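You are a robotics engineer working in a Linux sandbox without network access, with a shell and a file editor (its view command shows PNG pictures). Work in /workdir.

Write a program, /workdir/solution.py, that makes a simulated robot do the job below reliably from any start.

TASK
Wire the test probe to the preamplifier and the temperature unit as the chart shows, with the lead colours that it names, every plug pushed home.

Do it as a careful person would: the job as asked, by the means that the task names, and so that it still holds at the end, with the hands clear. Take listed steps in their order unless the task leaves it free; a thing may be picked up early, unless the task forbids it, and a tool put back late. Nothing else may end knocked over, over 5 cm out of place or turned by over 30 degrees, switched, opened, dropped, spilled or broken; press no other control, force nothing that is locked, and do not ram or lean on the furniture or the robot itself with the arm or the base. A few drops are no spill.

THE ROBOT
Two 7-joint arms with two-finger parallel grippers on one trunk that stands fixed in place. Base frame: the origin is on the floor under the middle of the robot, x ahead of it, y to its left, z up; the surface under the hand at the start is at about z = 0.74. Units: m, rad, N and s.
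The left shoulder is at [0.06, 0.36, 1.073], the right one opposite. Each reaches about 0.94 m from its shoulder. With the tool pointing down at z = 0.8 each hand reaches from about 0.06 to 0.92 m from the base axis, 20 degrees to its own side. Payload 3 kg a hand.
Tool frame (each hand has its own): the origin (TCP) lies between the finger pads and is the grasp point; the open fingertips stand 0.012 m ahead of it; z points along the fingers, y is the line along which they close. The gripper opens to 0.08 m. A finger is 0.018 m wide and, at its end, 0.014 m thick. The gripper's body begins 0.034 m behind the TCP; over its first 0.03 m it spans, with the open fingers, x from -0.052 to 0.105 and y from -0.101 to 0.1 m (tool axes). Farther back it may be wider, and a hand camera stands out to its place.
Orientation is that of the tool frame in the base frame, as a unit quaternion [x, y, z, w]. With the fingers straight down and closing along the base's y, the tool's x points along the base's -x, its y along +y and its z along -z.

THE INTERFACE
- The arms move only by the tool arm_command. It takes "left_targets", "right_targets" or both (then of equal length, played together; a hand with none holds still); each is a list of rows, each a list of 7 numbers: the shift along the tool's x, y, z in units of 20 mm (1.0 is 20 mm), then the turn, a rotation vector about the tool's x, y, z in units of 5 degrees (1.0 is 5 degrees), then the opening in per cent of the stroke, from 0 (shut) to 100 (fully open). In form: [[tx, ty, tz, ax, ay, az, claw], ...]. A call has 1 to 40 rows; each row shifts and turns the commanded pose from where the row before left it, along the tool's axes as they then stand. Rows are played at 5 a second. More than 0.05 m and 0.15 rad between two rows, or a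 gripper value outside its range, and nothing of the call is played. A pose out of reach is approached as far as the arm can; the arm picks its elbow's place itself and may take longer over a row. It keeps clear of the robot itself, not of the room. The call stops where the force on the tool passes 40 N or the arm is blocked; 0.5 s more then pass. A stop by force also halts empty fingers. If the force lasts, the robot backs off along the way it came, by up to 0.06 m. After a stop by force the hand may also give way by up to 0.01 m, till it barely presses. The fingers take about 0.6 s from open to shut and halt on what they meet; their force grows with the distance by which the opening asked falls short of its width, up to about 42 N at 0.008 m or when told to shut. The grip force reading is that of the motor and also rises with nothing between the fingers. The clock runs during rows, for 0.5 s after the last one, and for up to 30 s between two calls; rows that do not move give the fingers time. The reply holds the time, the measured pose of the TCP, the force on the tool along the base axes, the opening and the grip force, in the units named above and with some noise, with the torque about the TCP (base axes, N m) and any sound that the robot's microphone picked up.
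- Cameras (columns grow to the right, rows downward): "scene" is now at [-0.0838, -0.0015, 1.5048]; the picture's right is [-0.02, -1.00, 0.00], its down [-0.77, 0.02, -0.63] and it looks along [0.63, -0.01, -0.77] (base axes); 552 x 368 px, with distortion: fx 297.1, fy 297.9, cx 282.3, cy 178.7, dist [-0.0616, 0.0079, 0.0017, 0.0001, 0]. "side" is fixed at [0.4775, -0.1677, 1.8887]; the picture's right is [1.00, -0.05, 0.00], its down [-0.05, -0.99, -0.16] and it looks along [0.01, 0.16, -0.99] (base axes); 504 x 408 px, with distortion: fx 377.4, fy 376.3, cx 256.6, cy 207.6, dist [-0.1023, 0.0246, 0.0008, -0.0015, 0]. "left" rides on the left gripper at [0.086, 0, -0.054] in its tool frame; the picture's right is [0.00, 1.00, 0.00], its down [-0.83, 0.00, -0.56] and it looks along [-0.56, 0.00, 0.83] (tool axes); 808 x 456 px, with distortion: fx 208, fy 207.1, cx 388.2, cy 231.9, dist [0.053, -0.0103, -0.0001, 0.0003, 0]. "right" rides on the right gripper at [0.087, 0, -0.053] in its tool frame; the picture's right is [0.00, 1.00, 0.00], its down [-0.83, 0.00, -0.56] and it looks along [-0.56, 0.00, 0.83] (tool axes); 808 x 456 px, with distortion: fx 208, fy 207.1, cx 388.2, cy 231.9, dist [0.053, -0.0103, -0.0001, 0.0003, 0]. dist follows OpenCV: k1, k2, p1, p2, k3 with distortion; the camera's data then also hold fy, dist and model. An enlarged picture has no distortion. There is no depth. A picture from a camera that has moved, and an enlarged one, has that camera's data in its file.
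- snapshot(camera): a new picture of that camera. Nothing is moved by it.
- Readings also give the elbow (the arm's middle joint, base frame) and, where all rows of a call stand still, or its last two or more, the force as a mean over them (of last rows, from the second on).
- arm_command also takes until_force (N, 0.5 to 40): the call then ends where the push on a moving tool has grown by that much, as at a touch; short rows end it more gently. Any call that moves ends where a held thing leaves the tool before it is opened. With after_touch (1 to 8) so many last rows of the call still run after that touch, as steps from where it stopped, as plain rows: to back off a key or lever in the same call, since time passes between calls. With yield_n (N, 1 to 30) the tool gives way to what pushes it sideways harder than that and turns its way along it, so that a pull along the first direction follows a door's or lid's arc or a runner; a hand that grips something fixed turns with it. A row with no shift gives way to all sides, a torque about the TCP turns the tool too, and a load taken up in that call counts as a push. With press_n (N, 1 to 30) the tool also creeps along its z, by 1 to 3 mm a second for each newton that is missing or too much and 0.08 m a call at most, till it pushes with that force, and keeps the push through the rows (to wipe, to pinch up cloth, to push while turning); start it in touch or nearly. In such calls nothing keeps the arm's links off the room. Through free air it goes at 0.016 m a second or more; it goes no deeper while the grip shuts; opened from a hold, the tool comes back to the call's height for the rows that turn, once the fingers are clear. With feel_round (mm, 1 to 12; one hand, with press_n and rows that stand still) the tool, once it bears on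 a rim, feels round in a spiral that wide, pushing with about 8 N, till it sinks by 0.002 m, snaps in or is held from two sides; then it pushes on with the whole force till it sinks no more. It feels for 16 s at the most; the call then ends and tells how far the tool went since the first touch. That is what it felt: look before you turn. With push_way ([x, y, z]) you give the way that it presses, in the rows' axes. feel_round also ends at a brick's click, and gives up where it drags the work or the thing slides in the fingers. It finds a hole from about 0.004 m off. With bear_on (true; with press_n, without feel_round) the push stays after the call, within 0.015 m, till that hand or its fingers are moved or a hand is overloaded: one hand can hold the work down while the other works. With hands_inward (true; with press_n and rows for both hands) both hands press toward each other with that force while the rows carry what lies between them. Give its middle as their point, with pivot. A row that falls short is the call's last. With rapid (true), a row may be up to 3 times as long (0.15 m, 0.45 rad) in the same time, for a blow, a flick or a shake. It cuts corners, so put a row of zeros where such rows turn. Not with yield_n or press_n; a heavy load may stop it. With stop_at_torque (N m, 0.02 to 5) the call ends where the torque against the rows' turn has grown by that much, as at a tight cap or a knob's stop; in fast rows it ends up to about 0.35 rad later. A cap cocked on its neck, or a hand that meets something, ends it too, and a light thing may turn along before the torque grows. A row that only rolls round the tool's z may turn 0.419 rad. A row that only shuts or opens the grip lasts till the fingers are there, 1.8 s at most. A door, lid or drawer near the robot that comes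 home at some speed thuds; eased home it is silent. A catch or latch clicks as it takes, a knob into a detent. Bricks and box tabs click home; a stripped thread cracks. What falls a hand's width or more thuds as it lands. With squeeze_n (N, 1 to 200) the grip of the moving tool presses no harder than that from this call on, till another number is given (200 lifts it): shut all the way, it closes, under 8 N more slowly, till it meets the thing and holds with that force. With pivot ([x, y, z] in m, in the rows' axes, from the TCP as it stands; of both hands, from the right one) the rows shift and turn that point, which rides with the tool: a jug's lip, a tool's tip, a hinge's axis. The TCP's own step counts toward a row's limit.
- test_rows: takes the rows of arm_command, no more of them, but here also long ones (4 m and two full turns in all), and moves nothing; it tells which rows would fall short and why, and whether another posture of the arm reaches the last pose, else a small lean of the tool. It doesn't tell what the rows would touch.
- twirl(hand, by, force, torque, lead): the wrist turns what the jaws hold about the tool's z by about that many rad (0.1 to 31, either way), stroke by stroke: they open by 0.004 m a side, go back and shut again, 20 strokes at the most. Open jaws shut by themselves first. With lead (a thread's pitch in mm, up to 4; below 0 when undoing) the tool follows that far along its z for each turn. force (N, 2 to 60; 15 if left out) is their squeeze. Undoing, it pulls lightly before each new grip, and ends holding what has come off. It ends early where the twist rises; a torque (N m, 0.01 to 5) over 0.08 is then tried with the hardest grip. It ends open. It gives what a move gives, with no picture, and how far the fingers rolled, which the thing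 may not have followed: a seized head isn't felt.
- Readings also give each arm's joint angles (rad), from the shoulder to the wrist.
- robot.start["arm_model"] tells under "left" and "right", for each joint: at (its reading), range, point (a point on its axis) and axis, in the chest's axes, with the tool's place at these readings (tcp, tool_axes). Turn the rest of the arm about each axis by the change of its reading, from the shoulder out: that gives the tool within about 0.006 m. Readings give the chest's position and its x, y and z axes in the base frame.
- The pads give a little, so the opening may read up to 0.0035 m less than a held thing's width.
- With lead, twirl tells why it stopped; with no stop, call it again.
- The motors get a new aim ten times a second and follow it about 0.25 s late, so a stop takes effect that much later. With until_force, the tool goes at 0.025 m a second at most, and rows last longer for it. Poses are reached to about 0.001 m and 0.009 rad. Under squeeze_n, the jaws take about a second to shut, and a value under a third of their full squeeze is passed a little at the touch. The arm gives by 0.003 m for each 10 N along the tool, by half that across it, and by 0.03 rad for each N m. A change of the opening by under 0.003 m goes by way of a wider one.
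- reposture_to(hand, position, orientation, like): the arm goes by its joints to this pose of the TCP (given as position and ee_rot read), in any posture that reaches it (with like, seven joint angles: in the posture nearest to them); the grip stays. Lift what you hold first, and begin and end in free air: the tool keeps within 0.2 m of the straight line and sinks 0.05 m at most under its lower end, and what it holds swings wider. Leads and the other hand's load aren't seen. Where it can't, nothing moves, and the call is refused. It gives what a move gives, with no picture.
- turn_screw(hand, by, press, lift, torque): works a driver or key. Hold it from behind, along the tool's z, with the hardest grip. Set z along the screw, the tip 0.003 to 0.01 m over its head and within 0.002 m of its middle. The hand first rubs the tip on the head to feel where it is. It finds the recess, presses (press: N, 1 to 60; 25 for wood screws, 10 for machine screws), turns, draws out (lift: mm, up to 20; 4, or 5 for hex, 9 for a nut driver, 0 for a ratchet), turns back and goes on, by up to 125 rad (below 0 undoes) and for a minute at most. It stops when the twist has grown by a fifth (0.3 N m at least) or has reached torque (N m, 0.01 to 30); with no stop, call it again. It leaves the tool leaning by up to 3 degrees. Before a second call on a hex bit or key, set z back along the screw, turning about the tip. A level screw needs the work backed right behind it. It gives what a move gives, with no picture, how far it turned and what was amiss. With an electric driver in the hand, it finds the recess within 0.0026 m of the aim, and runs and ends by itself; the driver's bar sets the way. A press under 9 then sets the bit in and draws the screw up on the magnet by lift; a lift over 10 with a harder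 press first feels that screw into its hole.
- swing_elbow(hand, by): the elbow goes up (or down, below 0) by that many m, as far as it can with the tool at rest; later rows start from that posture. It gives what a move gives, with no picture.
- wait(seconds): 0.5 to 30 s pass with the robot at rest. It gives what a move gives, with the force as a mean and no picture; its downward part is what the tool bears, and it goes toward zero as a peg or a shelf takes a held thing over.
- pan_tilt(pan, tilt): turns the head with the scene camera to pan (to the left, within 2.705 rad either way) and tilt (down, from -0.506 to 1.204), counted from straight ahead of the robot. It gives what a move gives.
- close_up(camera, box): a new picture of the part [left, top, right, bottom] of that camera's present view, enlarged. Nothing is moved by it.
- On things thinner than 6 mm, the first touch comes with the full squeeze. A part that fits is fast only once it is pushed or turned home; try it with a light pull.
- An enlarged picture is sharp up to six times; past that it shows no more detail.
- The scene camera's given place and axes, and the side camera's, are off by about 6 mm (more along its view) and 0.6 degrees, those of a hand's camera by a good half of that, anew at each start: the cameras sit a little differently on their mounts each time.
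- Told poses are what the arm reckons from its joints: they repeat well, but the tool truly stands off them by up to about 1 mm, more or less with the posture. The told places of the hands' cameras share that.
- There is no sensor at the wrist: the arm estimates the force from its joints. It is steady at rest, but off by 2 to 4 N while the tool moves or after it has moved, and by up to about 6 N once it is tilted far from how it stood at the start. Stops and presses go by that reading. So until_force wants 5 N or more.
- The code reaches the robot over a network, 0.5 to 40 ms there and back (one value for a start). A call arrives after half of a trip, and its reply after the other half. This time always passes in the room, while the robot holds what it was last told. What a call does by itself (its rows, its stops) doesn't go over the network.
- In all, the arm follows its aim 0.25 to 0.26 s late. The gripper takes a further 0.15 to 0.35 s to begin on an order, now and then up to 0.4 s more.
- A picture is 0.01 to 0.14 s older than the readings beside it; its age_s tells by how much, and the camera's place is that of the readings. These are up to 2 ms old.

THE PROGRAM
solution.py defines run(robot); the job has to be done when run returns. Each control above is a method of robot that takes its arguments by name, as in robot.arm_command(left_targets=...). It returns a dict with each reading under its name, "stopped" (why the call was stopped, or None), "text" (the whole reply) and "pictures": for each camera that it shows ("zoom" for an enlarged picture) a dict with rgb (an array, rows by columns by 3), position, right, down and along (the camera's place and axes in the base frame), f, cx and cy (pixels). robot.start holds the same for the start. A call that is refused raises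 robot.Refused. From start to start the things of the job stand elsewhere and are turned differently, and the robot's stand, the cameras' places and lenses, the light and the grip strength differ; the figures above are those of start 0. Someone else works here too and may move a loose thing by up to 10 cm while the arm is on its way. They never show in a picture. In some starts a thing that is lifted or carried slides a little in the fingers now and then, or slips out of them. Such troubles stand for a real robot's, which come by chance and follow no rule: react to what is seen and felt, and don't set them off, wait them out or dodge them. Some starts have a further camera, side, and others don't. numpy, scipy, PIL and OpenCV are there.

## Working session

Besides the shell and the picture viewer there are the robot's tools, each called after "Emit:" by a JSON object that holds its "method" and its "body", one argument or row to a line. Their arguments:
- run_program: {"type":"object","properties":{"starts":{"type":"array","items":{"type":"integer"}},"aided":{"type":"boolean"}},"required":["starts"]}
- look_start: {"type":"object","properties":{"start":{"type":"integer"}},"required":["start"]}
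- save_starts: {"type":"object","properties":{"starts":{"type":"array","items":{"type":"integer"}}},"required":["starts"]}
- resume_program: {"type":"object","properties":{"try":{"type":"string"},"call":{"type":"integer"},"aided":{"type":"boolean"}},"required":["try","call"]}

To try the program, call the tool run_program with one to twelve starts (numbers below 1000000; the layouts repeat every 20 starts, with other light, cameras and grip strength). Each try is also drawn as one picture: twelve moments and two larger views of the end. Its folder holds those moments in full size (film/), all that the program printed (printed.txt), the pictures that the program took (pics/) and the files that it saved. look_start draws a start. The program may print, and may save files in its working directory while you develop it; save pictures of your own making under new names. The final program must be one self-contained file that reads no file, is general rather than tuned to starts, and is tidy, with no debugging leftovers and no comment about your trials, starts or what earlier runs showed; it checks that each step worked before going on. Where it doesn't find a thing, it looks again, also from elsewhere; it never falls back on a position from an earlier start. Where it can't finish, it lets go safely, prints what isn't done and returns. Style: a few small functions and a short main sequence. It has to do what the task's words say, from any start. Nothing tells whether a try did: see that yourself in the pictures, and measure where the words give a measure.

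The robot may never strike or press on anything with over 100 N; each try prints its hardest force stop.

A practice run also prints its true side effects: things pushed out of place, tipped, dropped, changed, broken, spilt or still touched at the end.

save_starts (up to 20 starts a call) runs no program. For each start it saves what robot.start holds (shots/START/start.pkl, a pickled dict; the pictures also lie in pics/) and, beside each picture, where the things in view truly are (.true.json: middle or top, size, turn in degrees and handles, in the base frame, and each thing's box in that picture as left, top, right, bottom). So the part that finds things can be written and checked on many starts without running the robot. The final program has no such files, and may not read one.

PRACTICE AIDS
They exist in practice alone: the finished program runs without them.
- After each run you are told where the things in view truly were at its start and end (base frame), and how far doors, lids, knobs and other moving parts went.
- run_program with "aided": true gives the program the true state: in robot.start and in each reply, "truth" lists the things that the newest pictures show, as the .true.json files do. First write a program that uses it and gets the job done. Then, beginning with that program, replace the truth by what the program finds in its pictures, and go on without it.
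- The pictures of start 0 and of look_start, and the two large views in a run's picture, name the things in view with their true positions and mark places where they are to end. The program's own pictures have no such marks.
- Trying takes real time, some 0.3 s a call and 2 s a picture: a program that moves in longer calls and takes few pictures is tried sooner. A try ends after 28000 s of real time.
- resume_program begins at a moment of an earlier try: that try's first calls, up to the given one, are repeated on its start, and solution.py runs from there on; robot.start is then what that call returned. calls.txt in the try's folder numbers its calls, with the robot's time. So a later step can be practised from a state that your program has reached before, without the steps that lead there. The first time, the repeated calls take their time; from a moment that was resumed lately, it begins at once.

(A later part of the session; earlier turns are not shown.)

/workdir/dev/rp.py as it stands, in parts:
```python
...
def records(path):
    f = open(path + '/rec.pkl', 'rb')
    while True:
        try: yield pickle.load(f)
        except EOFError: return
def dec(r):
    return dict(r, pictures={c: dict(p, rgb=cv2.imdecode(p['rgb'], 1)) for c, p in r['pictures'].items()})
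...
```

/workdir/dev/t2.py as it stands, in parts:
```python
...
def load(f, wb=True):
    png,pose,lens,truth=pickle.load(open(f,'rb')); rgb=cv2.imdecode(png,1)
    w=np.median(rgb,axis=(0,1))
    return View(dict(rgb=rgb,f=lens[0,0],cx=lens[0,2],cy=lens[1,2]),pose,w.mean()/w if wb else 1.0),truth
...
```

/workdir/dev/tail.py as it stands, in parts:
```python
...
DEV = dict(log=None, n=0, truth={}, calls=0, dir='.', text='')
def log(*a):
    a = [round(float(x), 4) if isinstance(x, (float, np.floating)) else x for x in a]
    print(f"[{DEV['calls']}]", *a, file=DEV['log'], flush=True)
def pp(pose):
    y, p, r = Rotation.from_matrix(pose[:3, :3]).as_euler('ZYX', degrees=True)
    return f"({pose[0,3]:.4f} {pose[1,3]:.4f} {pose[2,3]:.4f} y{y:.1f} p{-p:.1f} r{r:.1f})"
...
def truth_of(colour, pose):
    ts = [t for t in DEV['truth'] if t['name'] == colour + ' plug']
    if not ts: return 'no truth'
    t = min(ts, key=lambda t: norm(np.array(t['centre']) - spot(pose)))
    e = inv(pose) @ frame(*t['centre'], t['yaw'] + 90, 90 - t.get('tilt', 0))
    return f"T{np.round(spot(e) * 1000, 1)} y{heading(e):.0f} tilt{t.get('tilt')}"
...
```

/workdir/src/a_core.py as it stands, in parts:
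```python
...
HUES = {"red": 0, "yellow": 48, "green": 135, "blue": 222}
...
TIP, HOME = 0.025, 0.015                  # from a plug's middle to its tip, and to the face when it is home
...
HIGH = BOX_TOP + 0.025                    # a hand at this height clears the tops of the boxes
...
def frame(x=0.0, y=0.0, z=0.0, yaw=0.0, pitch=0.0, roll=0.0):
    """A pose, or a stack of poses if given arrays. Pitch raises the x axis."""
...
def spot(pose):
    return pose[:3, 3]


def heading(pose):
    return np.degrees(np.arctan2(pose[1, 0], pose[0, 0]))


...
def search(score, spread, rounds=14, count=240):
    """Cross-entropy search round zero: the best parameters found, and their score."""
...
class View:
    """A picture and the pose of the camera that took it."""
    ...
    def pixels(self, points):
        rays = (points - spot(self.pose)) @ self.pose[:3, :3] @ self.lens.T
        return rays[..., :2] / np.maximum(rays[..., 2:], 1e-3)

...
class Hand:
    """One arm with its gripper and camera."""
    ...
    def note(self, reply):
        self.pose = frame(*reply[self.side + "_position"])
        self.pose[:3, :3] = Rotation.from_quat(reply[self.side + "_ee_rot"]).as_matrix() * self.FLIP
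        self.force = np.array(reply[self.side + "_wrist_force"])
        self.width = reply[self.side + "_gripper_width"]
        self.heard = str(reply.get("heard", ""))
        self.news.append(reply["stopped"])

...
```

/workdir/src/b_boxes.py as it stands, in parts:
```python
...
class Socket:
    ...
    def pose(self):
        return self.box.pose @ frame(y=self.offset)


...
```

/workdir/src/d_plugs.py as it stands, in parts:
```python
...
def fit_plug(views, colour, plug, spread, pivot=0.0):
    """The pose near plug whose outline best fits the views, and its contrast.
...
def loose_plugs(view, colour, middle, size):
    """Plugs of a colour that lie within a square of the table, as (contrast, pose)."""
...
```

```bash
cd /workdir && cat src/f_do.py; cat dev/tail.py dev/build.py dev/sm.sh dev/pic.py
```

```text
# ---------------------------------------------------------------- handling

def around(pose, reach):
    return place(pose, lattice([-reach, reach], [-reach, reach], [0]))


def measure_plug(hand, grasp):
    """Look at a plug from two heights. Gives its pose."""
    upper = hand.look(around(grasp.part, 0.045))
    near = [one for one in loose_plugs(upper, grasp.colour, spot(grasp.part), 0.1)
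            if norm(spot(one[1]) - spot(grasp.part)) < 0.015 and one[1][:3, 0] @ grasp.part[:3, 0] > 0.9]
    if not near:
        raise Snag("the plug is no longer there")
    grasp.part = max(near, key=lambda one: one[0])[1]
    hand.go(raised(grasp.pose, TABLE + 0.06), until_force=15)
    views = [upper, hand.look(around(grasp.part, 0.03))]
    plug, score = fit_plug(views, grasp.colour, grasp.part, [0.003, 0.001, 0.003, 2, 3])
    #D log('MEASURE', pp(plug), score, 'clutter', grasp.clutter(upper), truth_of(grasp.colour, plug))
    if plug[2, 3] < PLUG_Z + 0.0018 and plug[2, 0] > -0.12:
        plug, score = fit_plug(views, grasp.colour, grasp.part, [0.002, 0.001, 0, 2, 0])
        #D log('FLAT', pp(plug), score, truth_of(grasp.colour, plug))
    if score < 0.2:
        raise Snag("the plug is no longer there")
    return plug


def measure_cable(hand, grasp):
    """Look along a piece of cable. Gives its pose."""
    near = cable_pieces(hand.look(around(grasp.part, 0.045)), grasp.colour, spot(grasp.part), 0.03)
    if not near:
        raise Snag("the cable is no longer there")
    piece = min(near, key=lambda pose: norm(spot(pose) - spot(grasp.part)))
    #D log('CABLE', pp(piece))
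    return piece @ frame(yaw=180 * (piece[:3, 0] @ grasp.part[:3, 0] < 0))


def holding(hand, thickness=Grasp.thickness):
    return hand.opening == 0 and abs(hand.width - thickness) < 0.0014


def pick(bench, hand, grasp):
    """Take a plug or a cable from the table and lift it."""
    bench.setbacks.append(spot(grasp.part))
    hand.opening = 0.05
    hand.travel(raised(grasp.pose))
    grasp.part = (measure_cable if isinstance(grasp, CableGrasp) else measure_plug)(hand, grasp)
    if bench.room(grasp.pose) < 0.002:
        raise Snag("there is no room for the hand")
    hand.opening = grasp.opening
    hand.go(frame(z=0.02) @ grasp.pose, step=0.01, until_force=15)
    hand.settle(frame(z=0.02) @ grasp.pose)
    hand.play(between(hand.goal, frame(z=-0.02) @ hand.goal, 0.004, 1), until_force=10)
    if hand.pose[2, 3] > grasp.pose[2, 3] + 0.0035:
        raise Snag("something is in the way of the fingers")
    hand.set_fingers(0)
    if not holding(hand, grasp.thickness):
        raise Snag("the fingers did not close on the one thing")
    hand.go(raised(hand.goal), step=0.025, until_force=TUG)


def draw_out(hand, way):
    """Lift the held lead out from among the others until it hangs, and lay its free plug down."""
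    hand.go(way[0], until_force=TUG)
    #D log('TOP', truths(DEV['colour']))
    hand.go(way[1], step=0.015)
    hand.go(*way[2:], step=0.006)
    #D log('LAID', truths(DEV['colour']))


def release(hand):
    """Open the fingers a little and draw them off along their own line, then up."""
    hand.set_fingers(max(hand.width + 0.0115, hand.opening))
    clear = hand.goal @ frame(z=0.025)
    hand.go(clear, raised(clear, max(HIGH, clear[2, 3])), step=0.02)


def lay_down(hand, pose):
    """Bring what the hand holds down to a pose, backing up a little so that the lead lies straight."""
    hand.play(between(hand.goal, raised(frame(0.03) @ pose), 0.02, 0.1), until_force=TUG)
    low = frame(-0.03) @ raised(hand.goal, pose[2, 3] + 0.015)
    hand.play(between(hand.goal, low, 0.02, 1), until_force=TUG)
    hand.play(between(hand.goal, raised(low, pose[2, 3] + 0.001), 0.004, 1), until_force=8)
    release(hand)


def sight_in(hand, socket, held):
    """With the pin before the socket, measure the box and how the plug really lies in the fingers."""
    view = hand.look(place(socket.pose, lattice([0], [-0.085, 0.085], [-0.03, 0.04])))
    plug, score = fit_plug([view], socket.colour, hand.pose @ held, [0, 0, 0.002, 0, 3])
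    pose = align(view, socket.box.pose, socket.box.tiles(), 3)
    #D log('SIGHT', pp(inv(hand.pose @ held) @ plug), score, 'box', pose is not None and pp(inv(socket.box.pose) @ pose), 'true in hand', truth_of(socket.colour, hand.pose @ held))
    #D keep(f"sight{DEV['calls']}_{socket.colour}", view, hand.pose @ held)
    return held


def push_home(hand, socket, home):
    """Push the plug in by small steps, giving way sideways, until it snaps. Tells whether it did."""
    axis = socket.pose[:3, 0]
    hand.go(backed(home, socket, 0.017), step=0.005)
    hand.settle(backed(home, socket, 0.017))
    hand.play([backed(hand.goal, socket, -0.002)] * 3)
    rest, snapped, felt = hand.force, False, False
    for _ in range(40):
        load = hand.force - rest
        push, short = -load @ axis, (spot(home) - spot(hand.pose)) @ axis
        snapped |= "snap" in hand.heard
        #D log('push', round(short * 1000, 1), round(push, 1), np.round(socket.pose[:3, :3].T @ load, 1)[1:], hand.heard)
        if push > 8 and short > 0.0085 and not felt:
            felt = True
            hand.play([hand.goal] * 2, press_n=9, feel_round=5, push_way=(axis @ hand.goal[:3, :3] * hand.FLIP).tolist())
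            #D log('FELT', hand.news[-1], DEV['text'][-400:])
            hand.goal = hand.pose
            continue
        if push > (10 if snapped or short > 0.0095 else 20) or short < -0.008 or not holding(hand):
            break
        aside = load + push * axis
        step = axis * (0.002 if push < 6 else 0.001) + 0.0001 * aside * (norm(aside) > 2)
        if hand.play([frame(*step) @ hand.goal] * 3):
            break
    hand.go(backed(hand.goal, socket, max(push, 0) * 0.0003))
    return snapped


def seated(view, socket):
    """Whether a view of the face shows the right plug home in the socket."""
    home = socket.pose @ frame(-HOME)
    plug, score = fit_plug([view], socket.colour, home, [0.004, 0.0005, 0, 1, 2], pivot=HOME + 0.004)
    #D log('SEATED', socket.colour, pp(inv(home) @ plug), score, truth_of(socket.colour, home))
    #D keep(f"seat{DEV['calls']}_{socket.colour}{socket.offset:.3f}", view, home)
    return score > 0.12 and (inv(home) @ plug)[0, 3] > -0.0045


def plug_in(bench, hand, socket):
    held = inv(GRIP)
    hand.go(before(socket.pose), until_force=TUG)
    check_box(hand, socket.box, socket.offset)
    for _ in range(2):
        home = stance(bench, socket, held)
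        ready = backed(home, socket, 0.022)
        #D log('STANCE', pp(home), bench.room(home, ready))
        hand.go(*([raised(ready)] if hand.goal[2, 3] > BOX_TOP else []), ready, step=0.02)
        held = sight_in(hand, socket, held)
        if push_home(hand, socket, stance(bench, socket, held)):
            socket.wired = True
            release(hand)
            seated(check_box(hand, socket.box, socket.offset), socket)
            return
        hand.go(ready, step=0.005)
    hand.go(raised(ready), step=0.02)
    raise Snag("the plug did not go in")


def let_go(bench, hand, grasp):
    """After a snag: put down what the hand holds, and get it clear."""
    if holding(hand, grasp.thickness) and hand.goal[2, 3] > TABLE + 0.03:
        wired = [spot(socket.pose) for socket in bench.sockets if socket.colour == grasp.colour and socket.wired]
        hand.play(between(hand.goal, raised(hand.goal, max(hand.goal[2, 3], HIGH)), 0.02, 1), until_force=TUG)
        lay_down(hand, free_place(bench, hand, grasp.colour, spot(hand.pose), *wired) @ grasp.hold)
    else:
        release(hand)


def next_move(bench):
    """Wire one more plug, or lay a lead down so that a plug can be taken."""
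    hand, grasp, socket, rest, way = choose(bench, *survey(bench))
    bench.moves.append(grasp.colour)
    #D DEV['colour'] = grasp.colour
    try:
        pick(bench, hand, grasp)
        if way:
            draw_out(hand, way)
        if socket:
            plug_in(bench, hand, socket)
        else:
            lay_down(hand, rest @ grasp.hold)
        bench.setbacks.pop()
    except Snag as snag:
        #D log('SNAG', snag)
        let_go(bench, hand, grasp)


def inspect(bench):
    """Look at every box once more, and mark the sockets whose plug is not home."""
    park(*bench.hands)
    for box in bench.boxes:
        hand = nearer_hand(bench.hands, box.pose)
        hand.opening = 0.08
        view = check_box(hand, box)
        for socket in bench.sockets:
            if socket.box is box:
                socket.wired = seated(view, socket)
        park(hand)


def prepare(robot):
    hands = [Hand(robot, "left"), Hand(robot, "right")]
    for hand in hands:
        hand.travel(frame(0.38, hand.pose[1, 3], 1.12))
    for hand in hands:
        calibrate(hand)
        park(hand)
    boxes = find_boxes(hands)
    return Bench(hands, boxes, read_chart(hands, boxes))


def run(robot):
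    bench = prepare(robot)
    for _ in range(20):
        try:
            next_move(bench)
        except Snag as snag:
            #D log('SNAG2', snag)
            break
        if all(socket.wired for socket in bench.sockets):
            inspect(bench)
            if all(socket.wired for socket in bench.sockets):
                break
    print("wired", sum(socket.wired for socket in bench.sockets), "moves", _ + 1)

# ======================== development only
import pickle as _pickle, traceback as _tb, time as _time
np.set_printoptions(precision=4, suppress=True, linewidth=200)
DEV = dict(log=None, n=0, truth={}, calls=0, dir='.', text='')
def log(*a):
    a = [round(float(x), 4) if isinstance(x, (float, np.floating)) else x for x in a]
    print(f"[{DEV['calls']}]", *a, file=DEV['log'], flush=True)
def pp(pose):
    y, p, r = Rotation.from_matrix(pose[:3, :3]).as_euler('ZYX', degrees=True)
    return f"({pose[0,3]:.4f} {pose[1,3]:.4f} {pose[2,3]:.4f} y{y:.1f} p{-p:.1f} r{r:.1f})"
def log_reply(hand, r):
    extra = ' '.join(f'{k}={r[k]}' for k in r if k not in DEV['keys'] and k != 'truth' and 'allow a turn' not in k)
    log(f"   t={r['time']:.1f} {hand.side[0]} {pp(hand.pose)} err={np.round((spot(hand.pose)-spot(hand.goal))*1000,1)} F={np.round(hand.force,1)} w={hand.width} q={np.round(r[hand.side+'_joint angles'],1).tolist()} {r['stopped'] or ''} {extra}")
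def save_image(name, im):
    im = np.clip(im, 0, 255).astype(np.uint8)
    DEV['n'] += 1
    cv2.imwrite(f"{DEV['dir']}/d{DEV['calls']:03d}_{name}.jpg", im[..., ::-1] if im.ndim == 3 else im)
def true_pose(t):
    return frame(*t['centre'], t['yaw'] + 90, 0)
class Recorder:
    def __init__(s, robot):
        s._r = robot; s.start = robot.start; s.Refused = robot.Refused
        s._f = open('rec.pkl', 'wb'); s._put('start', {}, robot.start)
    def _put(s, name, kw, r):
        r = dict(r); r['pictures'] = {c: dict(p, rgb=cv2.imencode('.png', p['rgb'])[1]) for c, p in r.get('pictures', {}).items()}
        _pickle.dump((name, kw, r), s._f); s._f.flush()
    def __getattr__(s, name):
        def call(**kw):
            DEV['calls'] += 1
            r = getattr(s._r, name)(**kw); s._put(name, kw, r)
            if 'truth' in r: DEV['truth'] = r['truth']
            DEV['text'] = r.get('text', '')
            return r
        return call
_run = run
def run(robot):
    DEV['keys'] = set(robot.start); DEV['calls'] = 0
    if type(robot).__name__ != 'Replay':
        DEV['log'] = open('log.txt', 'w'); robot = Recorder(robot)
    t0 = _time.process_time()
    try: _run(robot)
    except Exception:
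        log(_tb.format_exc()); print(_tb.format_exc()[-600:])
    log('cpu', _time.process_time() - t0)
def truth_of(colour, pose):
    ts = [t for t in DEV['truth'] if t['name'] == colour + ' plug']
    if not ts: return 'no truth'
    t = min(ts, key=lambda t: norm(np.array(t['centre']) - spot(pose)))
    e = inv(pose) @ frame(*t['centre'], t['yaw'] + 90, 90 - t.get('tilt', 0))
    return f"T{np.round(spot(e) * 1000, 1)} y{heading(e):.0f} tilt{t.get('tilt')}"
def keep(name, view, extra=None):
    _pickle.dump((cv2.imencode('.png', view.rgb.clip(0, 255).astype(np.uint8))[1], view.pose, view.lens, (DEV['truth'], extra)), open(f"{DEV['dir']}/{name}.view", 'wb'))
def truths(colour):
    return ' '.join(f"({t['centre'][0]:.3f} {t['centre'][1]:.3f} {t['centre'][2]:.3f} y{(t['yaw']+270)%360-180:.0f} t{t.get('tilt')})" for t in DEV['truth'] if t['name'] == colour + ' plug')
import sys, re, glob
# build.py [final] [files...]
args = sys.argv[1:]
final = 'final' in args
files = [a for a in args if a.endswith('.py')] or sorted(glob.glob('src/*.py'))
src = ''.join(open(f).read() for f in files)
if final:
    src = ''.join(l for l in src.splitlines(True) if not l.lstrip().startswith('#D')).rstrip() + '\n'
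else:
    src = re.sub(r'^(\s*)#D ', r'\1', src, flags=re.M) + open('dev/tail.py').read()
open('solution.py', 'w').write(src)
print(len(src.splitlines()), 'lines')
#!/bin/bash
# sm.sh run [pattern]
for d in runs/$1_start${3:-*}; do echo "== $d $(tail -1 $d/printed.txt | cut -c1-150)"; grep -E "${2:-CHOOSE|SNAG|FELT|REDISCOVER|REPOSTURE|Error}" $d/log.txt | sed -E 's/ p-0.0 r0.0//g; s/0\.7480 //g' | cut -c1-${W:-200}; done
import sys; sys.path.insert(0,'dev')
from rp import *
# pic.py cols width run:call[,call...] ...   montage of the first picture at or after each call (negative: at or before)
cols,w=int(sys.argv[1]),int(sys.argv[2]); ims=[]
for a in sys.argv[3:]:
    run,calls=a.split(':'); run=run.replace('/','_start'); rec=list(records('runs/'+run))
    for c in calls.split(','):
        i=abs(int(c)); st=-1 if c[0]=='-' else 1; i=min(i,len(rec)-1)
        while not rec[i][2]['pictures']: i+=st
        p=list(dec(rec[i][2])['pictures'].values())[0]['rgb']
        s=min(w/p.shape[1],w*0.565/p.shape[0]); p=cv2.resize(p,None,fx=s,fy=s,interpolation=cv2.INTER_AREA)[::-1,::-1]
        im=np.zeros((int(w*0.565)+2,w+2,3),np.uint8); im[:p.shape[0],:p.shape[1]]=p
        cv2.putText(im,f'{run[:3]}/{run[9:]}:{i}',(4,16),0,0.5,(255,0,255),1); ims.append(im)
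while len(ims)%cols: ims.append(ims[0]*0)
cv2.imwrite('v/m.jpg',np.vstack([np.hstack(ims[i:i+cols]) for i in range(0,len(ims),cols)])[...,::-1])
```

```bash
cd /workdir && cat dev/t2.py dev/rp.py | head -70; ls runs; ls runs/015_start0 | head -30; nproc; grep -h "(0.4200 " runs/015_start*/log.txt | sed -E 's/.*t=[0-9.]+ (.) .*q=(\[[^]]*\]).*/\1 \2/' | sort | uniq -c | sort -k2,2 -k1,1nr | awk '{print}' | head -50
```

```text
import sys,glob,pickle,json,re,time; sys.path.insert(0,'.'); sys.path.insert(0,'dev')
import solution as S
from solution import *
S.DEV['log']=sys.stdout
def load(f, wb=True):
    png,pose,lens,truth=pickle.load(open(f,'rb')); rgb=cv2.imdecode(png,1)
    w=np.median(rgb,axis=(0,1))
    return View(dict(rgb=rgb,f=lens[0,0],cx=lens[0,2],cy=lens[1,2]),pose,w.mean()/w if wb else 1.0),truth
if __name__=='__main__':
  for d in sorted(glob.glob('runs/011_*')):
    boxes=[Box(*b) for b in pickle.load(open(d+'/boxes.pkl','rb'))]
    v,_=load(d+'/chart_hand.view',False)
    x,y=spot(boxes[0].pose)[:2]
    rows=chart_rows(v,frame(x+0.27,y,0.94,pitch=-30))
    print(d,[(c,len(a),len(b)) for c,(a,b) in rows.items()])
    try: name_sockets(rows,boxes)
    except Snag as e: print(e)
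import sys, pickle, os, glob, json, cv2, numpy as np
sys.path.insert(0, '/workdir')
def records(path):
    f = open(path + '/rec.pkl', 'rb')
    while True:
        try: yield pickle.load(f)
        except EOFError: return
def dec(r):
    return dict(r, pictures={c: dict(p, rgb=cv2.imdecode(p['rgb'], 1)) for c, p in r['pictures'].items()})
class End(BaseException): pass
class Replay:
    replay = True
    class Refused(Exception): pass
    def __init__(s, path, S, until=10**9):
        s.rec = list(records(path)); s.start = dec(s.rec[0][2]); s.i = 0; s.S = S; s.until = until
    def __getattr__(s, name):
        def call(**kw):
            s.i += 1
            if s.i >= min(len(s.rec), s.until + 1) or s.rec[s.i][0] != name: raise End(f'at {s.i}: {name} vs {s.rec[s.i][0] if s.i < len(s.rec) else None}')
            s.S.DEV['calls'] = s.i
            r = dec(s.rec[s.i][2])
            if 'truth' in r: s.S.DEV['truth'] = r['truth']
            return r
        return call
def replay(path, until=10**9, out=None):
    import solution as S
    os.makedirs('/workdir/v/rp', exist_ok=True)
    S.DEV.update(log=out or sys.stdout, dir='/workdir/v/rp')
    try: S.run(Replay(path, S, until))
    except End as e: print('END', e, file=S.DEV['log'])
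if __name__ == '__main__':
    for f in glob.glob('/workdir/v/rp/*'): os.remove(f)
    replay(sys.argv[1], int(sys.argv[2]) if len(sys.argv) > 2 else 10**9)
002_start0
003_start0
004_start0
004_start3
004_start4
004_start8
005_start0
006_start0
007_start0
008_start0
008_start15
009_start8
010_start8
011_start0
011_start1
011_start10
011_start12
011_start15
011_start19
011_start2
011_start3
011_start5
011_start7
012_start0
012_start4
013_start0
013_start1
014_start0
014_start1
015_start0
015_start1
015_start2
015_start3
calls.txt
film
film.png
log.txt
pics
printed.txt
rec.pkl
seat143_red0.035.view
seat197_yellow0.025.view
seat245_yellow-0.025.view
seat296_blue-0.025.view
seat344_blue0.025.view
seat396_green0.075.view
seat95_red-0.075.view
sight121_red.view
sight172_yellow.view
sight223_yellow.view
sight274_blue.view
sight322_blue.view
sight373_green.view
sight422_green.view
sight73_red.view
solution.py
2
      1 l [-0.2, -0.6, -0.0, 2.6, -0.0, 1.2, -0.2]
      1 l [0.0, -0.6, -0.2, 2.5, -0.1, 1.2, -0.1]
      1 r [-0.0, -0.6, -0.2, 2.6, -0.1, 1.2, -0.2]
      1 r [0.0, -0.6, -0.3, 2.5, -0.2, 1.2, -0.1]
```

```bash
cd /workdir && grep -hE "t=[0-9.]+ . \(0\.4(20|19)[0-9] -?0\.4(50|49)" runs/015_start*/log.txt | sed -E 's/.*t=[0-9.]+ (.) .*q=(\[[^]]*\]).*/\1 \2/' | sort | uniq -c | awk 'NR%2==1' | head -40
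cat > dev/t10.py <<'E'
import sys; sys.path.insert(0,'dev')
from t2 import *
for f in sorted(glob.glob('runs/015_*/seat*.view')):
    v,(truth,home)=load(f,False); colour=re.search(r'_([a-z]+)-?0\.',f).group(1)
    S.DEV['truth']=truth
    out=[]
    for sp in ([0.004,0.0005,0,1,2],[0.004,0.0005,0,1,0],[0.004,0,0,0,0]):
        plug,score=fit_plug([v],colour,home,sp,pivot=HOME+0.004)
        out.append(f"{(inv(home)@plug)[0,3]*1000:5.1f} {score:.2f}")
    print(f[5:].ljust(40),' | '.join(out),truth_of(colour,home))
E
python3 dev/build.py >/dev/null; python3 dev/t10.py
```

```text
      1 l [-0.0, -0.6, -0.2, 2.5, -0.1, 1.2, -0.1]
      1 l [-0.0, -0.6, -0.2, 2.6, -0.1, 1.2, -0.2]
      4 l [-0.2, -0.6, -0.0, 2.6, -0.0, 1.2, -0.2]
      1 l [-2.4, 0.9, 2.4, 2.5, -0.6, 1.4, 0.3]
      4 l [0.0, -0.6, -0.2, 2.6, -0.1, 1.2, -0.1]
      2 l [0.2, -0.6, -0.4, 2.5, -0.2, 1.2, -0.1]
      1 r [-0.0, -0.6, -0.2, 2.5, -0.1, 1.2, -0.1]
      6 r [-0.1, -0.6, -0.1, 2.5, -0.1, 1.2, -0.2]
      2 r [-0.1, -0.6, -0.1, 2.6, -0.1, 1.2, -0.2]
      1 r [-0.1, -0.6, -0.2, 2.6, -0.1, 1.2, -0.2]
      1 r [0.0, -0.6, -0.3, 2.5, -0.2, 1.2, -0.1]
      3 r [0.1, -0.6, -0.3, 2.5, -0.2, 1.2, -0.1]
      1 r [0.2, -0.6, -0.4, 2.5, -0.2, 1.2, -0.1]
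      1 r [0.5, -0.7, -0.7, 2.5, -0.5, 1.3, 0.2]
015_start0/seat143_red0.035.view          -1.2 0.48 |  -0.5 0.47 |  -0.6 0.47 T[ 0.5 -0.1  0. ] y11 tilt89
015_start0/seat197_yellow0.025.view       -3.2 0.43 |  -1.3 0.43 |  -1.3 0.42 T[-0.1 -1.5 -1.2] y-0 tilt91
015_start0/seat245_yellow-0.025.view      -1.4 0.47 |  -0.5 0.47 |  -0.6 0.47 T[ 0.4 -0.6  0.3] y-0 tilt90
015_start0/seat296_blue-0.025.view        -3.0 0.38 |  -0.7 0.37 |  -0.8 0.37 T[ 0.2 -1.8 -0.7] y-0 tilt90
015_start0/seat344_blue0.025.view         -1.7 0.26 |  -1.4 0.26 |  -1.4 0.26 T[-0.9 -2.3 -0.7] y-1 tilt92
015_start0/seat396_green0.075.view        -3.5 0.33 |  -2.2 0.33 |  -2.2 0.33 T[-0.6 -0.2 -0.5] y-0 tilt92
015_start0/seat95_red-0.075.view          -2.7 0.46 |  -1.5 0.46 |  -1.5 0.45 T[ 0.7  0.9 -0.5] y-0 tilt92
015_start1/seat144_red0.035.view          -3.6 0.49 |  -2.5 0.48 |  -2.5 0.46 T[-0.1  1.3  0.7] y-1 tilt91
015_start1/seat195_blue-0.025.view         0.3 0.38 |  -0.3 0.37 |  -0.3 0.37 T[ 0.8 -1.5  1.3] y-1 tilt90
015_start1/seat243_blue0.025.view         -1.8 0.29 |  -1.4 0.29 |  -1.4 0.28 T[ 0.5 -0.7  0.8] y-0 tilt91
015_start1/seat291_green0.075.view        -5.1 0.33 |  -4.1 0.32 |  -4.1 0.31 T[-0.3  0.9 -2.7] y-1 tilt94
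015_start1/seat338_green-0.075.view       -3.5 0.30 |  -2.2 0.30 |  -2.4 0.26 T[ 0.9 -0.6 -0.6] y-1 tilt93
015_start1/seat394_yellow0.025.view       -2.6 0.40 |   0.2 0.39 |   0.1 0.37 T[ 0.2 -0.7  0.9] y-180 tilt89
015_start1/seat445_yellow-0.025.view      -3.0 0.46 |  -0.7 0.45 |  -0.7 0.45 T[ 0.9 -0.1  0. ] y180 tilt90
015_start1/seat450_blue-0.025.view        -2.5 0.37 |  -0.6 0.37 |  -0.6 0.36 T[ 0.6 -0.6 -0. ] y0 tilt90
015_start1/seat450_green-0.075.view       -3.3 0.30 |  -2.0 0.29 |  -1.9 0.26 T[ 0.1 -0.6 -1. ] y-1 tilt92
015_start1/seat450_yellow0.025.view       -2.4 0.40 |  -0.1 0.39 |  -0.0 0.38 T[ 1.1 -0.6 -0. ] y-180 tilt89
015_start1/seat455_blue0.025.view         -2.0 0.29 |  -1.1 0.29 |  -1.2 0.28 T[ 0.3 -0.4 -0.4] y-1 tilt91
015_start1/seat455_green0.075.view        -5.0 0.31 |  -3.4 0.30 |  -3.3 0.27 T[-1.4 -0.4 -1.4] y-0 tilt92
015_start1/seat455_red-0.075.view         -2.7 0.44 |  -1.1 0.44 |  -1.1 0.42 T[-0.3 -0.4 -0.4] y-0 tilt91
015_start1/seat455_yellow-0.025.view      -2.7 0.46 |  -0.6 0.45 |  -0.6 0.45 T[ 0.  -0.4 -0.4] y180 tilt90
015_start1/seat460_red0.035.view          -4.2 0.48 |  -2.8 0.48 |  -2.8 0.48 T[-0.4  0.7 -0.1] y-0 tilt91
015_start1/seat774_green0.075.view        -2.0 0.32 |  -1.0 0.32 |  -1.0 0.31 T[-0.  -0.8  0.7] y-1 tilt90
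015_start1/seat779_blue-0.025.view        -2.2 0.37 |  -0.7 0.37 |  -0.8 0.37 T[ 0.8  0.3 -0.3] y1 tilt90
015_start1/seat779_green-0.075.view        8.1 0.10 |  -5.4 0.08 |  -6.3 0.04 T[  10.4 -116.9   -0.3] y-4 tilt90
015_start1/seat779_yellow0.025.view       -1.7 0.40 |  -0.6 0.40 |  -0.6 0.35 T[ 0.8 -0.7 -0.3] y-178 tilt90
015_start1/seat784_blue0.025.view         -2.3 0.29 |  -1.4 0.28 |  -1.5 0.28 T[-0.2 -0.5 -1.2] y-2 tilt91
015_start1/seat784_green0.075.view        -3.2 0.31 |  -0.9 0.30 |  -0.8 0.30 T[ 0.8 -0.4 -1.2] y-1 tilt90
015_start1/seat784_red-0.075.view         -2.7 0.45 |  -1.3 0.44 |  -1.2 0.42 T[-0.1 -0.6 -1.2] y-1 tilt91
015_start1/seat784_yellow-0.025.view      -3.1 0.46 |  -0.9 0.45 |  -0.8 0.37 T[-0.2  0.5 -1.2] y177 tilt89
015_start1/seat789_red0.035.view          -4.0 0.49 |  -3.1 0.48 |  -3.0 0.48 T[-1.3 -0.3 -1.9] y1 tilt91
015_start1/seat96_red-0.075.view          -2.7 0.45 |  -1.6 0.45 |  -1.6 0.44 T[ 0.5 -1.6  0.3] y-0 tilt92
015_start2/seat141_red-0.075.view         -2.5 0.46 |  -0.7 0.45 |  -0.7 0.45 T[-1.9  0.7  0.3] y0 tilt90
015_start2/seat192_yellow-0.025.view      -2.7 0.47 |  -1.0 0.47 |  -1.0 0.46 T[-1.5  0.9  0. ] y0 tilt91
015_start2/seat241_yellow0.025.view       -2.6 0.41 |  -0.7 0.40 |  -0.7 0.40 T[-1.2  0.4 -0.9] y-0 tilt90
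015_start2/seat385_blue-0.025.view        -0.5 0.35 |  -0.7 0.35 |  -0.7 0.35 T[-1.2  1.1 -0.1] y-0 tilt90
015_start2/seat435_blue0.025.view         -1.4 0.25 |  -0.6 0.25 |  -0.5 0.25 T[-0.6  0.2 -0.5] y-1 tilt90
015_start2/seat525_green-0.075.view       -2.4 0.30 |  -0.9 0.30 |  -0.9 0.28 T[-2.6  0.2 -0.1] y-0 tilt90
015_start2/seat94_red0.035.view           -0.4 0.47 |   0.1 0.46 |   0.1 0.46 T[-0.2  0.9 -0.1] y0 tilt89
015_start3/seat143_red-0.075.view         -2.6 0.45 |  -1.1 0.45 |  -1.1 0.42 T[-1.7  0.5  0.1] y0 tilt90
015_start3/seat195_yellow0.025.view       -1.7 0.41 |  -0.3 0.41 |  -0.4 0.41 T[-0.3  0.6 -0.3] y-0 tilt90
015_start3/seat244_yellow-0.025.view      -3.5 0.45 |  -0.8 0.44 |  -0.9 0.44 T[-0.7  0.6 -0.3] y-0 tilt90
015_start3/seat319_green-0.075.view       -2.7 0.29 |  -1.2 0.29 |  -1.3 0.29 T[-1.   0.8 -0.4] y1 tilt91
015_start3/seat367_green0.075.view        -1.0 0.31 |  -0.4 0.31 |  -0.4 0.30 T[-0.5  0.6  0.1] y-0 tilt89
015_start3/seat444_blue-0.025.view        -3.0 0.37 |  -2.4 0.37 |  -2.5 0.36 T[-1.   0.6 -1. ] y-0 tilt93
015_start3/seat491_blue0.025.view         -4.6 0.27 |  -3.6 0.26 |  -3.5 0.26 T[-1.4  0.5 -2.1] y4 tilt95
015_start3/seat496_blue-0.025.view        -2.9 0.36 |  -2.1 0.36 |  -2.0 0.34 T[-1.   0.6 -1. ] y-0 tilt93
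015_start3/seat496_green-0.075.view       -2.5 0.28 |  -0.8 0.28 |  -0.8 0.28 T[-0.2  0.5  0. ] y1 tilt91
015_start3/seat496_yellow0.025.view       -2.4 0.41 |  -0.6 0.41 |  -0.5 0.40 T[-0.9  0.6  0. ] y1 tilt90
015_start3/seat501_blue0.025.view         -4.3 0.27 |  -3.3 0.27 |  -3.2 0.26 T[-1.4  0.5 -2.5] y4 tilt95
015_start3/seat501_green0.075.view        -2.7 0.32 |  -1.0 0.31 |  -0.9 0.31 T[-1.3  0.5 -0.5] y-0 tilt90
015_start3/seat501_red-0.075.view         -2.2 0.44 |  -1.1 0.44 |  -1.0 0.43 T[ 0.4  0.5 -0.5] y-0 tilt91
015_start3/seat501_yellow-0.025.view      -2.5 0.45 |  -0.8 0.44 |  -0.8 0.44 T[-0.5  0.5 -0.5] y-0 tilt90
015_start3/seat506_red0.035.view          -2.7 0.47 |  -0.8 0.47 |  -0.8 0.47 T[-0.7  1.7 -0.5] y-0 tilt90
015_start3/seat96_red0.035.view           -1.6 0.46 |  -0.1 0.46 |  -0.1 0.46 T[ 0.1  1.5 -0.9] y1 tilt89
```

```bash
cd /workdir && grep -h SIGHT runs/015_start*/log.txt | sed -E 's/true in hand//; s/ r-?0.0//g' | cut -c1-170; grep -h -A12 "STANCE" runs/015_start3/log.txt | head -30 | cut -c1-200
```

```text
[73] SIGHT (0.0000 0.0000 0.0001 y0.0 p0.2) 0.3708 box (-0.0000 0.0000 -0.0000 y0.0 p-0.0)  T[0.6 0.3 0.3] y0 tilt92
[121] SIGHT (-0.0000 0.0000 0.0003 y-0.0 p-0.5) 0.326 box (0.0006 -0.0003 -0.0001 y-1.6 p-0.0)  T[ 1.2  0.2 -0.2] y3 tilt90
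[172] SIGHT (0.0000 -0.0000 0.0004 y-0.0 p-0.8) 0.3499 box (0.0001 -0.0004 -0.0007 y-0.0 p-0.0)  T[ 0.7 -1.   0.3] y-0 tilt90
[223] SIGHT (-0.0000 0.0000 -0.0001 y0.0 p-1.7) 0.3963 box (-0.0008 -0.0009 -0.0003 y6.1 p-0.0)  T[ 0.7 -0.2 -0.8] y-0 tilt90
[274] SIGHT (0.0000 0.0000 0.0001 y-0.0 p-0.5) 0.2929 box (0.0003 0.0000 -0.0000 y0.5 p-0.0)  T[ 0.6 -0.8 -0.1] y-0 tilt90
[322] SIGHT (-0.0011 0.0000 -0.0056 y-0.0 p-18.8) 0.2146 box (0.0012 -0.0004 -0.0003 y0.8 p-0.0)  T[-1.4 -0.9 -2.3] y0 tilt89
[373] SIGHT (0.0000 0.0000 0.0003 y-0.0 p1.7) 0.239 box False  T[ 1.8 -0.2 -0.5] y-0 tilt94
[422] SIGHT (0.0000 0.0000 0.0002 y0.0 p-1.3) 0.242 box False  T[-1.  -1.   0.2] y-0 tilt91
[73] SIGHT (-0.0000 0.0000 0.0000 y-0.0 p2.2) 0.3598 box (0.0016 -0.0000 -0.0000 y-1.4 p-0.0)  T[ 1.1 -1.  -0.3] y0 tilt94
[122] SIGHT (-0.0000 0.0000 0.0003 y0.0 p-1.8) 0.3868 box (0.0003 0.0008 0.0009 y1.2 p-0.0)  T[ 0.4 -0.8 -1. ] y-0 tilt88
[173] SIGHT (0.0000 -0.0000 0.0006 y-0.0 p-1.3) 0.2925 box (0.0002 -0.0000 -0.0002 y0.0 p-0.0)  T[ 0.9 -0.5 -0.2] y-0 tilt90
[221] SIGHT (-0.0000 0.0000 -0.0001 y0.0 p-0.3) 0.286 box (0.0007 -0.0007 0.0008 y0.2 p-0.0)  T[ 1.1 -0.3 -0.7] y0 tilt90
[272] SIGHT (0.0000 0.0000 -0.0003 y-0.0 p4.0) 0.2453 box False  T[ 3.4  0.3 -2. ] y-1 tilt97
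[317] SIGHT (-0.0000 0.0000 -0.0005 y0.0 p3.7) 0.214 box False  T[ 1.3  0.2 -0.5] y-0 tilt95
[371] SIGHT (-0.0000 0.0000 0.0009 y0.0 p0.3) 0.3468 box (-0.0000 -0.0004 -0.0000 y-0.0 p-0.0)  T[-0.2 -0.1  1. ] y179 tilt90
[420] SIGHT (-0.0000 0.0000 0.0009 y0.0 p1.7) 0.3678 box False  T[-0.3 -0.8  0.8] y-180 tilt91
[512] SIGHT (0.0002 0.0000 0.0004 y-0.0 p20.5) 0.2395 box False  T[ 1.8 -0.6  1.6] y-1 tilt104
[542] SIGHT (-0.0012 -0.0000 0.0086 y-0.0 p45.7) 0.2064 box False  T[-9.4 -0.1  9.6] y-6 tilt119
[752] SIGHT (0.0000 0.0000 0.0003 y-0.0 p-0.6) 0.2346 box False  T[ 0.4 -0.7  0.1] y-0 tilt90
[73] SIGHT (0.0000 -0.0000 0.0007 y0.0 p-0.8) 0.3068 box (0.0002 0.0004 -0.0003 y-0.5 p-0.0)  T[0.3 0.5 0.7] y-0 tilt90
[120] SIGHT (0.0000 0.0000 0.0003 y0.0 p0.4) 0.3283 box (-0.0017 0.0002 -0.0000 y1.7 p-0.0)  T[-1.   0.2  0.6] y0 tilt90
[170] SIGHT (0.0000 -0.0000 0.0001 y0.0 p1.2) 0.3501 box (-0.0009 0.0002 -0.0001 y6.1 p-0.0)  T[-1.2  0.5  0.3] y-0 tilt91
[218] SIGHT (-0.0001 0.0000 -0.0015 y-0.0 p-7.1) 0.3257 box (-0.0011 -0.0001 0.0000 y0.3 p-0.0)  T[-0.5  0.3 -0.7] y-0 tilt90
[363] SIGHT (-0.0001 0.0000 -0.0014 y-0.0 p-7.2) 0.2759 box (0.0007 -0.0004 0.0003 y-1.7 p-0.0)  T[-0.5  0.9 -0.2] y-0 tilt90
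[411] SIGHT (-0.0000 0.0000 -0.0006 y0.0 p0.7) 0.2678 box (-0.0008 0.0000 0.0003 y0.0 p-0.0)  T[-1.9  0.6 -0.8] y-1 tilt87
[504] SIGHT (-0.0001 -0.0000 -0.0016 y-0.0 p-9.1) 0.2454 box False  T[-0.8  0.2  0.1] y-1 tilt90
[73] SIGHT (-0.0000 -0.0000 0.0001 y-0.0 p1.3) 0.3963 box (0.0001 0.0009 -0.0004 y0.3 p-0.0)  T[-0.9  0.4 -0.3] y0 tilt90
[122] SIGHT (-0.0000 0.0000 0.0002 y-0.0 p1.2) 0.4051 box (-0.0032 0.0005 0.0011 y1.1 p-0.0)  T[-0.9 -0.2 -0.1] y-0 tilt90
[172] SIGHT (-0.0000 -0.0000 0.0003 y-0.0 p1.1) 0.3343 box (0.0000 -0.0000 -0.0000 y0.0 p-0.0)  T[-0.9  0.3  0.4] y-0 tilt91
[221] SIGHT (0.0000 0.0000 0.0004 y0.0 p1.2) 0.3981 box (-0.0000 0.0000 -0.0000 y-0.0 p-0.0)  T[-0.4  0.4  0.3] y-0 tilt90
[300] SIGHT (-0.0000 0.0000 -0.0001 y-0.0 p1.4) 0.2315 box (0.0000 -0.0004 -0.0004 y-0.0 p-0.0)  T[ 0.6 -0.1 -0.1] y1 tilt93
[345] SIGHT (0.0000 0.0000 -0.0007 y-0.0 p0.1) 0.235 box (-0.0001 0.0000 0.0001 y0.2 p-0.0)  T[-1.3 -0.  -1.1] y-0 tilt89
[422] SIGHT (-0.0000 0.0000 0.0002 y-0.0 p4.6) 0.2716 box False  T[-0.1  0.2 -0.1] y-1 tilt95
[470] SIGHT (0.0000 -0.0000 -0.0011 y0.0 p7.9) 0.3101 box False  T[ 1.   0.  -1.2] y5 tilt97
[71] STANCE (0.5572 -0.1147 0.7927 y1.3 p23.0 r0.0) 0.0065
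[72]    t=111.2 r (0.5349 -0.1136 0.7941 y1.5 p23.0 r0.0) err=[-0.3  1.6  1.4] F=[2.  0.1 0.9] w=0.0145 q=[0.3, 0.5, 0.1, 2.3, -1.5, 0.2, 1.8]  
[73] align 13 4 4 rms 0.317 (0.5831 -0.1482 0.7855 y1.6 p-0.0 r0.0)
[73] SIGHT (-0.0000 -0.0000 0.0001 y-0.0 p1.3 r0.0) 0.3963 box (0.0001 0.0009 -0.0004 y0.3 p-0.0 r0.0) true in hand T[-0.9  0.4 -0.3] y0 tilt90
[74]    t=112.1 r (0.5398 -0.1137 0.7927 y1.4 p22.8 r0.1) err=[-0.4  1.4  0. ] F=[2.  0.9 0.1] w=0.0145 q=[0.3, 0.5, 0.1, 2.3, -1.5, 0.2, 1.8]  
[75]    t=112.9 r (0.5400 -0.1151 0.7934 y1.4 p22.8 r0.1) err=[-0.7  1.4  0.7] F=[2.4 1.2 0.4] w=0.0145 q=[0.3, 0.5, 0.1, 2.3, -1.5, 0.2, 1.8]  
[76]    t=114.0 r (0.5421 -0.1151 0.7932 y1.4 p22.8 r0.1) err=[-0.6  1.4  0.5] F=[2.2 1.4 0.6] w=0.0145 q=[0.3, 0.5, 0.1, 2.2, -1.5, 0.2, 1.8]  left_mean force=[2.64, -1.31, -0.26] right_mean force=[2
[76] push 15.1 0.0 [0. 0.] 
[77]    t=115.1 r (0.5441 -0.1152 0.7931 y1.4 p22.8 r0.1) err=[-0.6  1.2  0.4] F=[2.2 1.1 0.6] w=0.0145 q=[0.3, 0.5, 0.1, 2.2, -1.5, 0.2, 1.8]  left_mean force=[2.62, -2.02, 0.7] right_mean force=[2.1
[77] push 13.1 0.0 [-0.3  0. ] 
[78]    t=116.2 r (0.5459 -0.1149 0.7930 y1.4 p22.8 r0.1) err=[-0.8  1.5  0.3] F=[1.8 1.3 0.7] w=0.0145 q=[0.3, 0.5, 0.1, 2.2, -1.5, 0.2, 1.7]  left_mean force=[1.96, -1.73, 0.71] right_mean force=[1.
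[78] push 11.3 0.4 [-0.1  0.1] 
[79]    t=117.3 r (0.5482 -0.1151 0.7929 y1.4 p22.8 r0.1) err=[-0.5  1.2  0.2] F=[2.  1.3 0.9] w=0.0145 q=[0.3, 0.5, 0.1, 2.2, -1.5, 0.2, 1.7]  left_mean force=[0.86, -1.54, 0.48] right_mean force=[1.
--
[120] STANCE (0.5668 0.0055 0.7910 y1.2 p23.0 r0.0) 0.0065
[121]    t=163.3 r (0.5439 0.0070 0.7919 y1.3 p23.0 r-0.2) err=[-0.9  2.   0.9] F=[1.4 0.3 0.2] w=0.0149 q=[0.6, 0.6, 0.0, 2.1, -1.1, 0.3, 1.6]  
[122] align 19 3 3 rms 0.1585 (0.5871 0.0814 0.7853 y2.3 p-0.0 r0.0)
[122] SIGHT (-0.0000 0.0000 0.0002 y-0.0 p1.2 r0.0) 0.4051 box (-0.0032 0.0005 0.0011 y1.1 p-0.0 r0.0) true in hand T[-0.9 -0.2 -0.1] y-0 tilt90
[123]    t=164.3 r (0.5491 0.0064 0.7916 y1.3 p22.8 r-0.1) err=[-0.7  1.3  0.6] F=[ 1.6  1.3 -0.1] w=0.0149 q=[0.6, 0.6, 0.0, 2.1, -1.1, 0.3, 1.6]  
[124]    t=165.1 r (0.5490 0.0054 0.7915 y1.3 p22.8 r-0.1) err=[-1.6  1.6  1. ] F=[1.7 1.  0. ] w=0.0149 q=[0.6, 0.6, 0.0, 2.1, -1.1, 0.3, 1.6]  
[125]    t=166.2 r (0.5520 0.0056 0.7912 y1.3 p22.8 r-0.1) err=[-0.6  1.7  0.7] F=[ 1.2  0.4 -0.2] w=0.0149 q=[0.6, 0.6, 0.0, 2.1, -1.1, 0.3, 1.6]  left_mean force=[1.09, -1.54, 1.79] right_mean force
[125] push 14.8 0.0 [0. 0.] 
[126]    t=167.3 r (0.5540 0.0056 0.7910 y1.3 p22.8 r-0.1) err=[-0.6  1.7  0.5] F=[ 1.1  0.5 -0.2] w=0.0149 q=[0.5, 0.6, 0.0, 2.1, -1.1, 0.3, 1.6]  left_mean force=[1.37, -0.74, 1.11] right_mean force
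[126] push 12.8 0.1 [0.1 0. ] 
[127]    t=168.4 r (0.5557 0.0058 0.7915 y1.4 p23.0 r-0.1) err=[-0.8  1.8  1. ] F=[0.3 1.9 1.5] w=0.0149 q=[0.5, 0.6, 0.0, 2.1, -1.1, 0.3, 1.6]  left_mean force=[1.02, -0.74, 0.55] right_mean force=[0
[127] push 11.1 0.9 [1.5 1.7] 
[128]    t=169.5 r (0.5570 0.0060 0.7916 y1.3 p22.8 r-0.1) err=[-1.5  1.8  0.9] F=[-1.6  1.1  1. ] w=0.0149 q=[0.5, 0.6, 0.0, 2.0, -1.1, 0.3, 1.6]  left_mean force=[1.27, -0.25, 0.5] right_mean force=
--
[170] STANCE (0.5503 0.3572 0.7921 y1.3 p23.0 r0.0) 0.0065
[171]    t=250.0 l (0.5279 0.3555 0.7934 y1.3 p23.2 r-0.0) err=[-0.4 -1.2  1.3] F=[ 0.6 -0.9  1.4] w=0.0149 q=[0.1, 0.4, -0.1, 2.7, -0.1, -0.4, 0.2]  
```

```bash
cd /workdir && cat > dev/vw.py <<'E'
import sys; sys.path.insert(0,'dev')
from t2 import *
from rp import records, dec
def views(run, want=None):
    """yields call, hand, view, truth for each close-up"""
    rec=list(records('runs/'+run)); start=dec(rec[0][2])
    class R: pass
    R.start=start
    hands={s:Hand(R,s) for s in ('left','right')}
    cal={}
    for m in re.finditer(r'\[(\d+)\] calibrate (\w+) \[([^]]*)\]',open(f'runs/{run}/log.txt').read()):
        cal[int(m.group(1))]=np.array(m.group(3).split(),float)/[1000,1000,1000,1]
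    for i,(name,kw,r) in enumerate(rec):
        if name!='close_up' or (want and i not in want and i not in cal): continue
        h=hands[kw['camera']]; h.note(dict(r,stopped=None)) if h.side+'_position' in r else None
        j=i
        while h.side+'_position' not in rec[j][2]: j-=1
        h.note(rec[j][2])
        v=View(dec(r)['pictures']['zoom'],h.pose@h.mount,h.gains)
        if i in cal:
            h.mount=h.mount@frame(*cal[i]); w=np.median(v.rgb,axis=(0,1)); h.gains=w.mean()/w
            continue
        yield i,h,v,r.get('truth',[])
E
cat > dev/t11.py <<'E'
import sys; sys.path.insert(0,'dev')
from vw import *
import io
S.DEV['log']=io.StringIO()
n=bad=miss=false=0
for run in sys.argv[1:]:
    for i,h,v,truth in views(run):
        z=h.pose[2,3]; survey=abs(z-1.0)<0.01 and h.pose[2,0]<0; hover=abs(z-HIGH)<0.005
        if not (survey or hover): continue
        mid=spot(h.pose)
        for c in HUES:
            ts=[t for t in truth if t['name']==c+' plug']
            found=loose_plugs(v,c,mid,0.64 if survey else 0.1)
            for sc,p in found:
                if not ts: false+=1; continue
                t=min(ts,key=lambda t:norm(np.array(t['centre'])-spot(p))); d=norm(np.array(t['centre'])-spot(p))
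                if d>0.015:
                    if min(norm(v.pixels(np.array([t['centre']]))-v.pixels(spot(p)[None])) for t in ts)>25: false+=1; print(run,i,c,'false',pp(p),round(sc,2))
                    continue
                e=(heading(p)-t['yaw']-90+180)%360-180
                if c=='yellow' and abs(e)>150 and 0: continue
                n+=1
                if abs(e)>20: bad+=1; print(run,i,'survey' if survey else 'hover',c,pp(p),round(sc,2),'err',round(e),t.get('tilt'),t['centre'][2])
print(n,'bad',bad,'false',false)
E
time python3 dev/t11.py 015_start0 015_start1 015_start2 015_start3
```

```text
015_start0 101 survey red (0.5355 -0.3462 0.7480 y-49.6 p-0.0 r0.0) 0.23 err -173 89 0.748
015_start0 108 hover red (0.5351 -0.3460 0.7480 y-49.2 p-0.0 r0.0) 0.45 err -172 89 0.748
015_start0 357 hover green (0.5051 -0.2954 0.7480 y156.9 p-0.0 r0.0) 0.26 err 180 90 0.748
015_start0 409 hover green (0.5403 0.0621 0.7480 y-157.8 p-0.0 r0.0) 0.26 err -180 90 0.748
015_start1 294 survey yellow (0.4669 -0.0606 0.7480 y73.4 p-0.0 r0.0) 0.14 err -175 90 0.748
015_start1 297 survey yellow (0.5081 -0.2205 0.7480 y-41.7 p-0.0 r0.0) 0.25 err 179 90 0.748
015_start1 297 survey yellow (0.4671 -0.0542 0.7480 y67.6 p-0.0 r0.0) 0.29 err 180 90 0.748
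015_start1 341 survey yellow (0.4660 -0.0552 0.7480 y73.3 p-0.0 r0.0) 0.15 err -175 90 0.748
015_start1 344 survey yellow (0.5087 -0.2197 0.7480 y-41.7 p-0.0 r0.0) 0.26 err 179 90 0.748
015_start1 344 survey yellow (0.4677 -0.0530 0.7480 y67.7 p-0.0 r0.0) 0.29 err 180 90 0.748
015_start1 355 hover yellow (0.5118 -0.2176 0.7480 y-41.2 p-0.0 r0.0) 0.48 err 180 90 0.748
015_start1 355 hover yellow (0.5118 -0.2176 0.7480 y-41.2 p-0.0 r0.0) 0.48 err 180 90 0.748
015_start1 397 survey yellow (0.5194 0.0580 0.7480 y-39.1 p-0.0 r0.0) 0.23 err -178 84 0.749
015_start1 400 survey yellow (0.5182 0.0569 0.7480 y-45.3 p-0.0 r0.0) 0.26 err 176 84 0.749
015_start1 407 hover yellow (0.5196 0.0580 0.7480 y-38.6 p-0.0 r0.0) 0.44 err -178 84 0.749
015_start1 569 survey green (0.4381 -0.0048 0.7480 y123.9 p-0.0 r0.0) 0.16 err 178 90 0.748
015_start1 579 hover green (0.4374 -0.0043 0.7480 y125.7 p-0.0 r0.0) 0.26 err 180 90 0.748
015_start1 584 survey green (0.4389 -0.0042 0.7480 y124.5 p-0.0 r0.0) 0.16 err 178 90 0.748
015_start1 594 hover green (0.4385 -0.0046 0.7480 y125.8 p-0.0 r0.0) 0.26 err 180 90 0.748
015_start1 599 survey green (0.4385 -0.0035 0.7480 y124.4 p-0.0 r0.0) 0.16 err 178 90 0.748
015_start1 609 hover green (0.4388 -0.0047 0.7480 y125.7 p-0.0 r0.0) 0.26 err 180 90 0.748
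015_start1 614 survey green (0.4383 -0.0043 0.7480 y124.0 p-0.0 r0.0) 0.15 err 178 90 0.748
015_start1 632 survey green (0.4381 -0.0021 0.7480 y123.8 p-0.0 r0.0) 0.15 err 179 90 0.748
015_start1 642 hover green (0.4396 -0.0037 0.7480 y124.0 p-0.0 r0.0) 0.23 err 179 90 0.748
015_start1 665 hover green (0.5334 0.0463 0.7480 y-10.0 p-0.0 r0.0) 0.14 err -57 90 0.748
015_start1 682 hover green (0.5328 0.0478 0.7480 y-10.4 p-0.0 r0.0) 0.14 err -57 90 0.748
015_start1 716 hover green (0.5322 0.0429 0.7480 y-128.9 p-0.0 r0.0) 0.17 err -176 90 0.748
015_start1 716 green false (0.5277 0.0353 0.7480 y64.5 p-0.0 r0.0) 0.16
015_start1 739 hover green (0.4100 0.0284 0.7480 y161.2 p-0.0 r0.0) 0.26 err -180 90 0.748
015_start2 198 survey yellow (0.4896 0.1049 0.7480 y-147.0 p-0.0 r0.0) 0.23 err -179 90 0.748
301 bad 29 false 1
real	1m0.305s
user	1m0.902s
sys	0m0.447s
```

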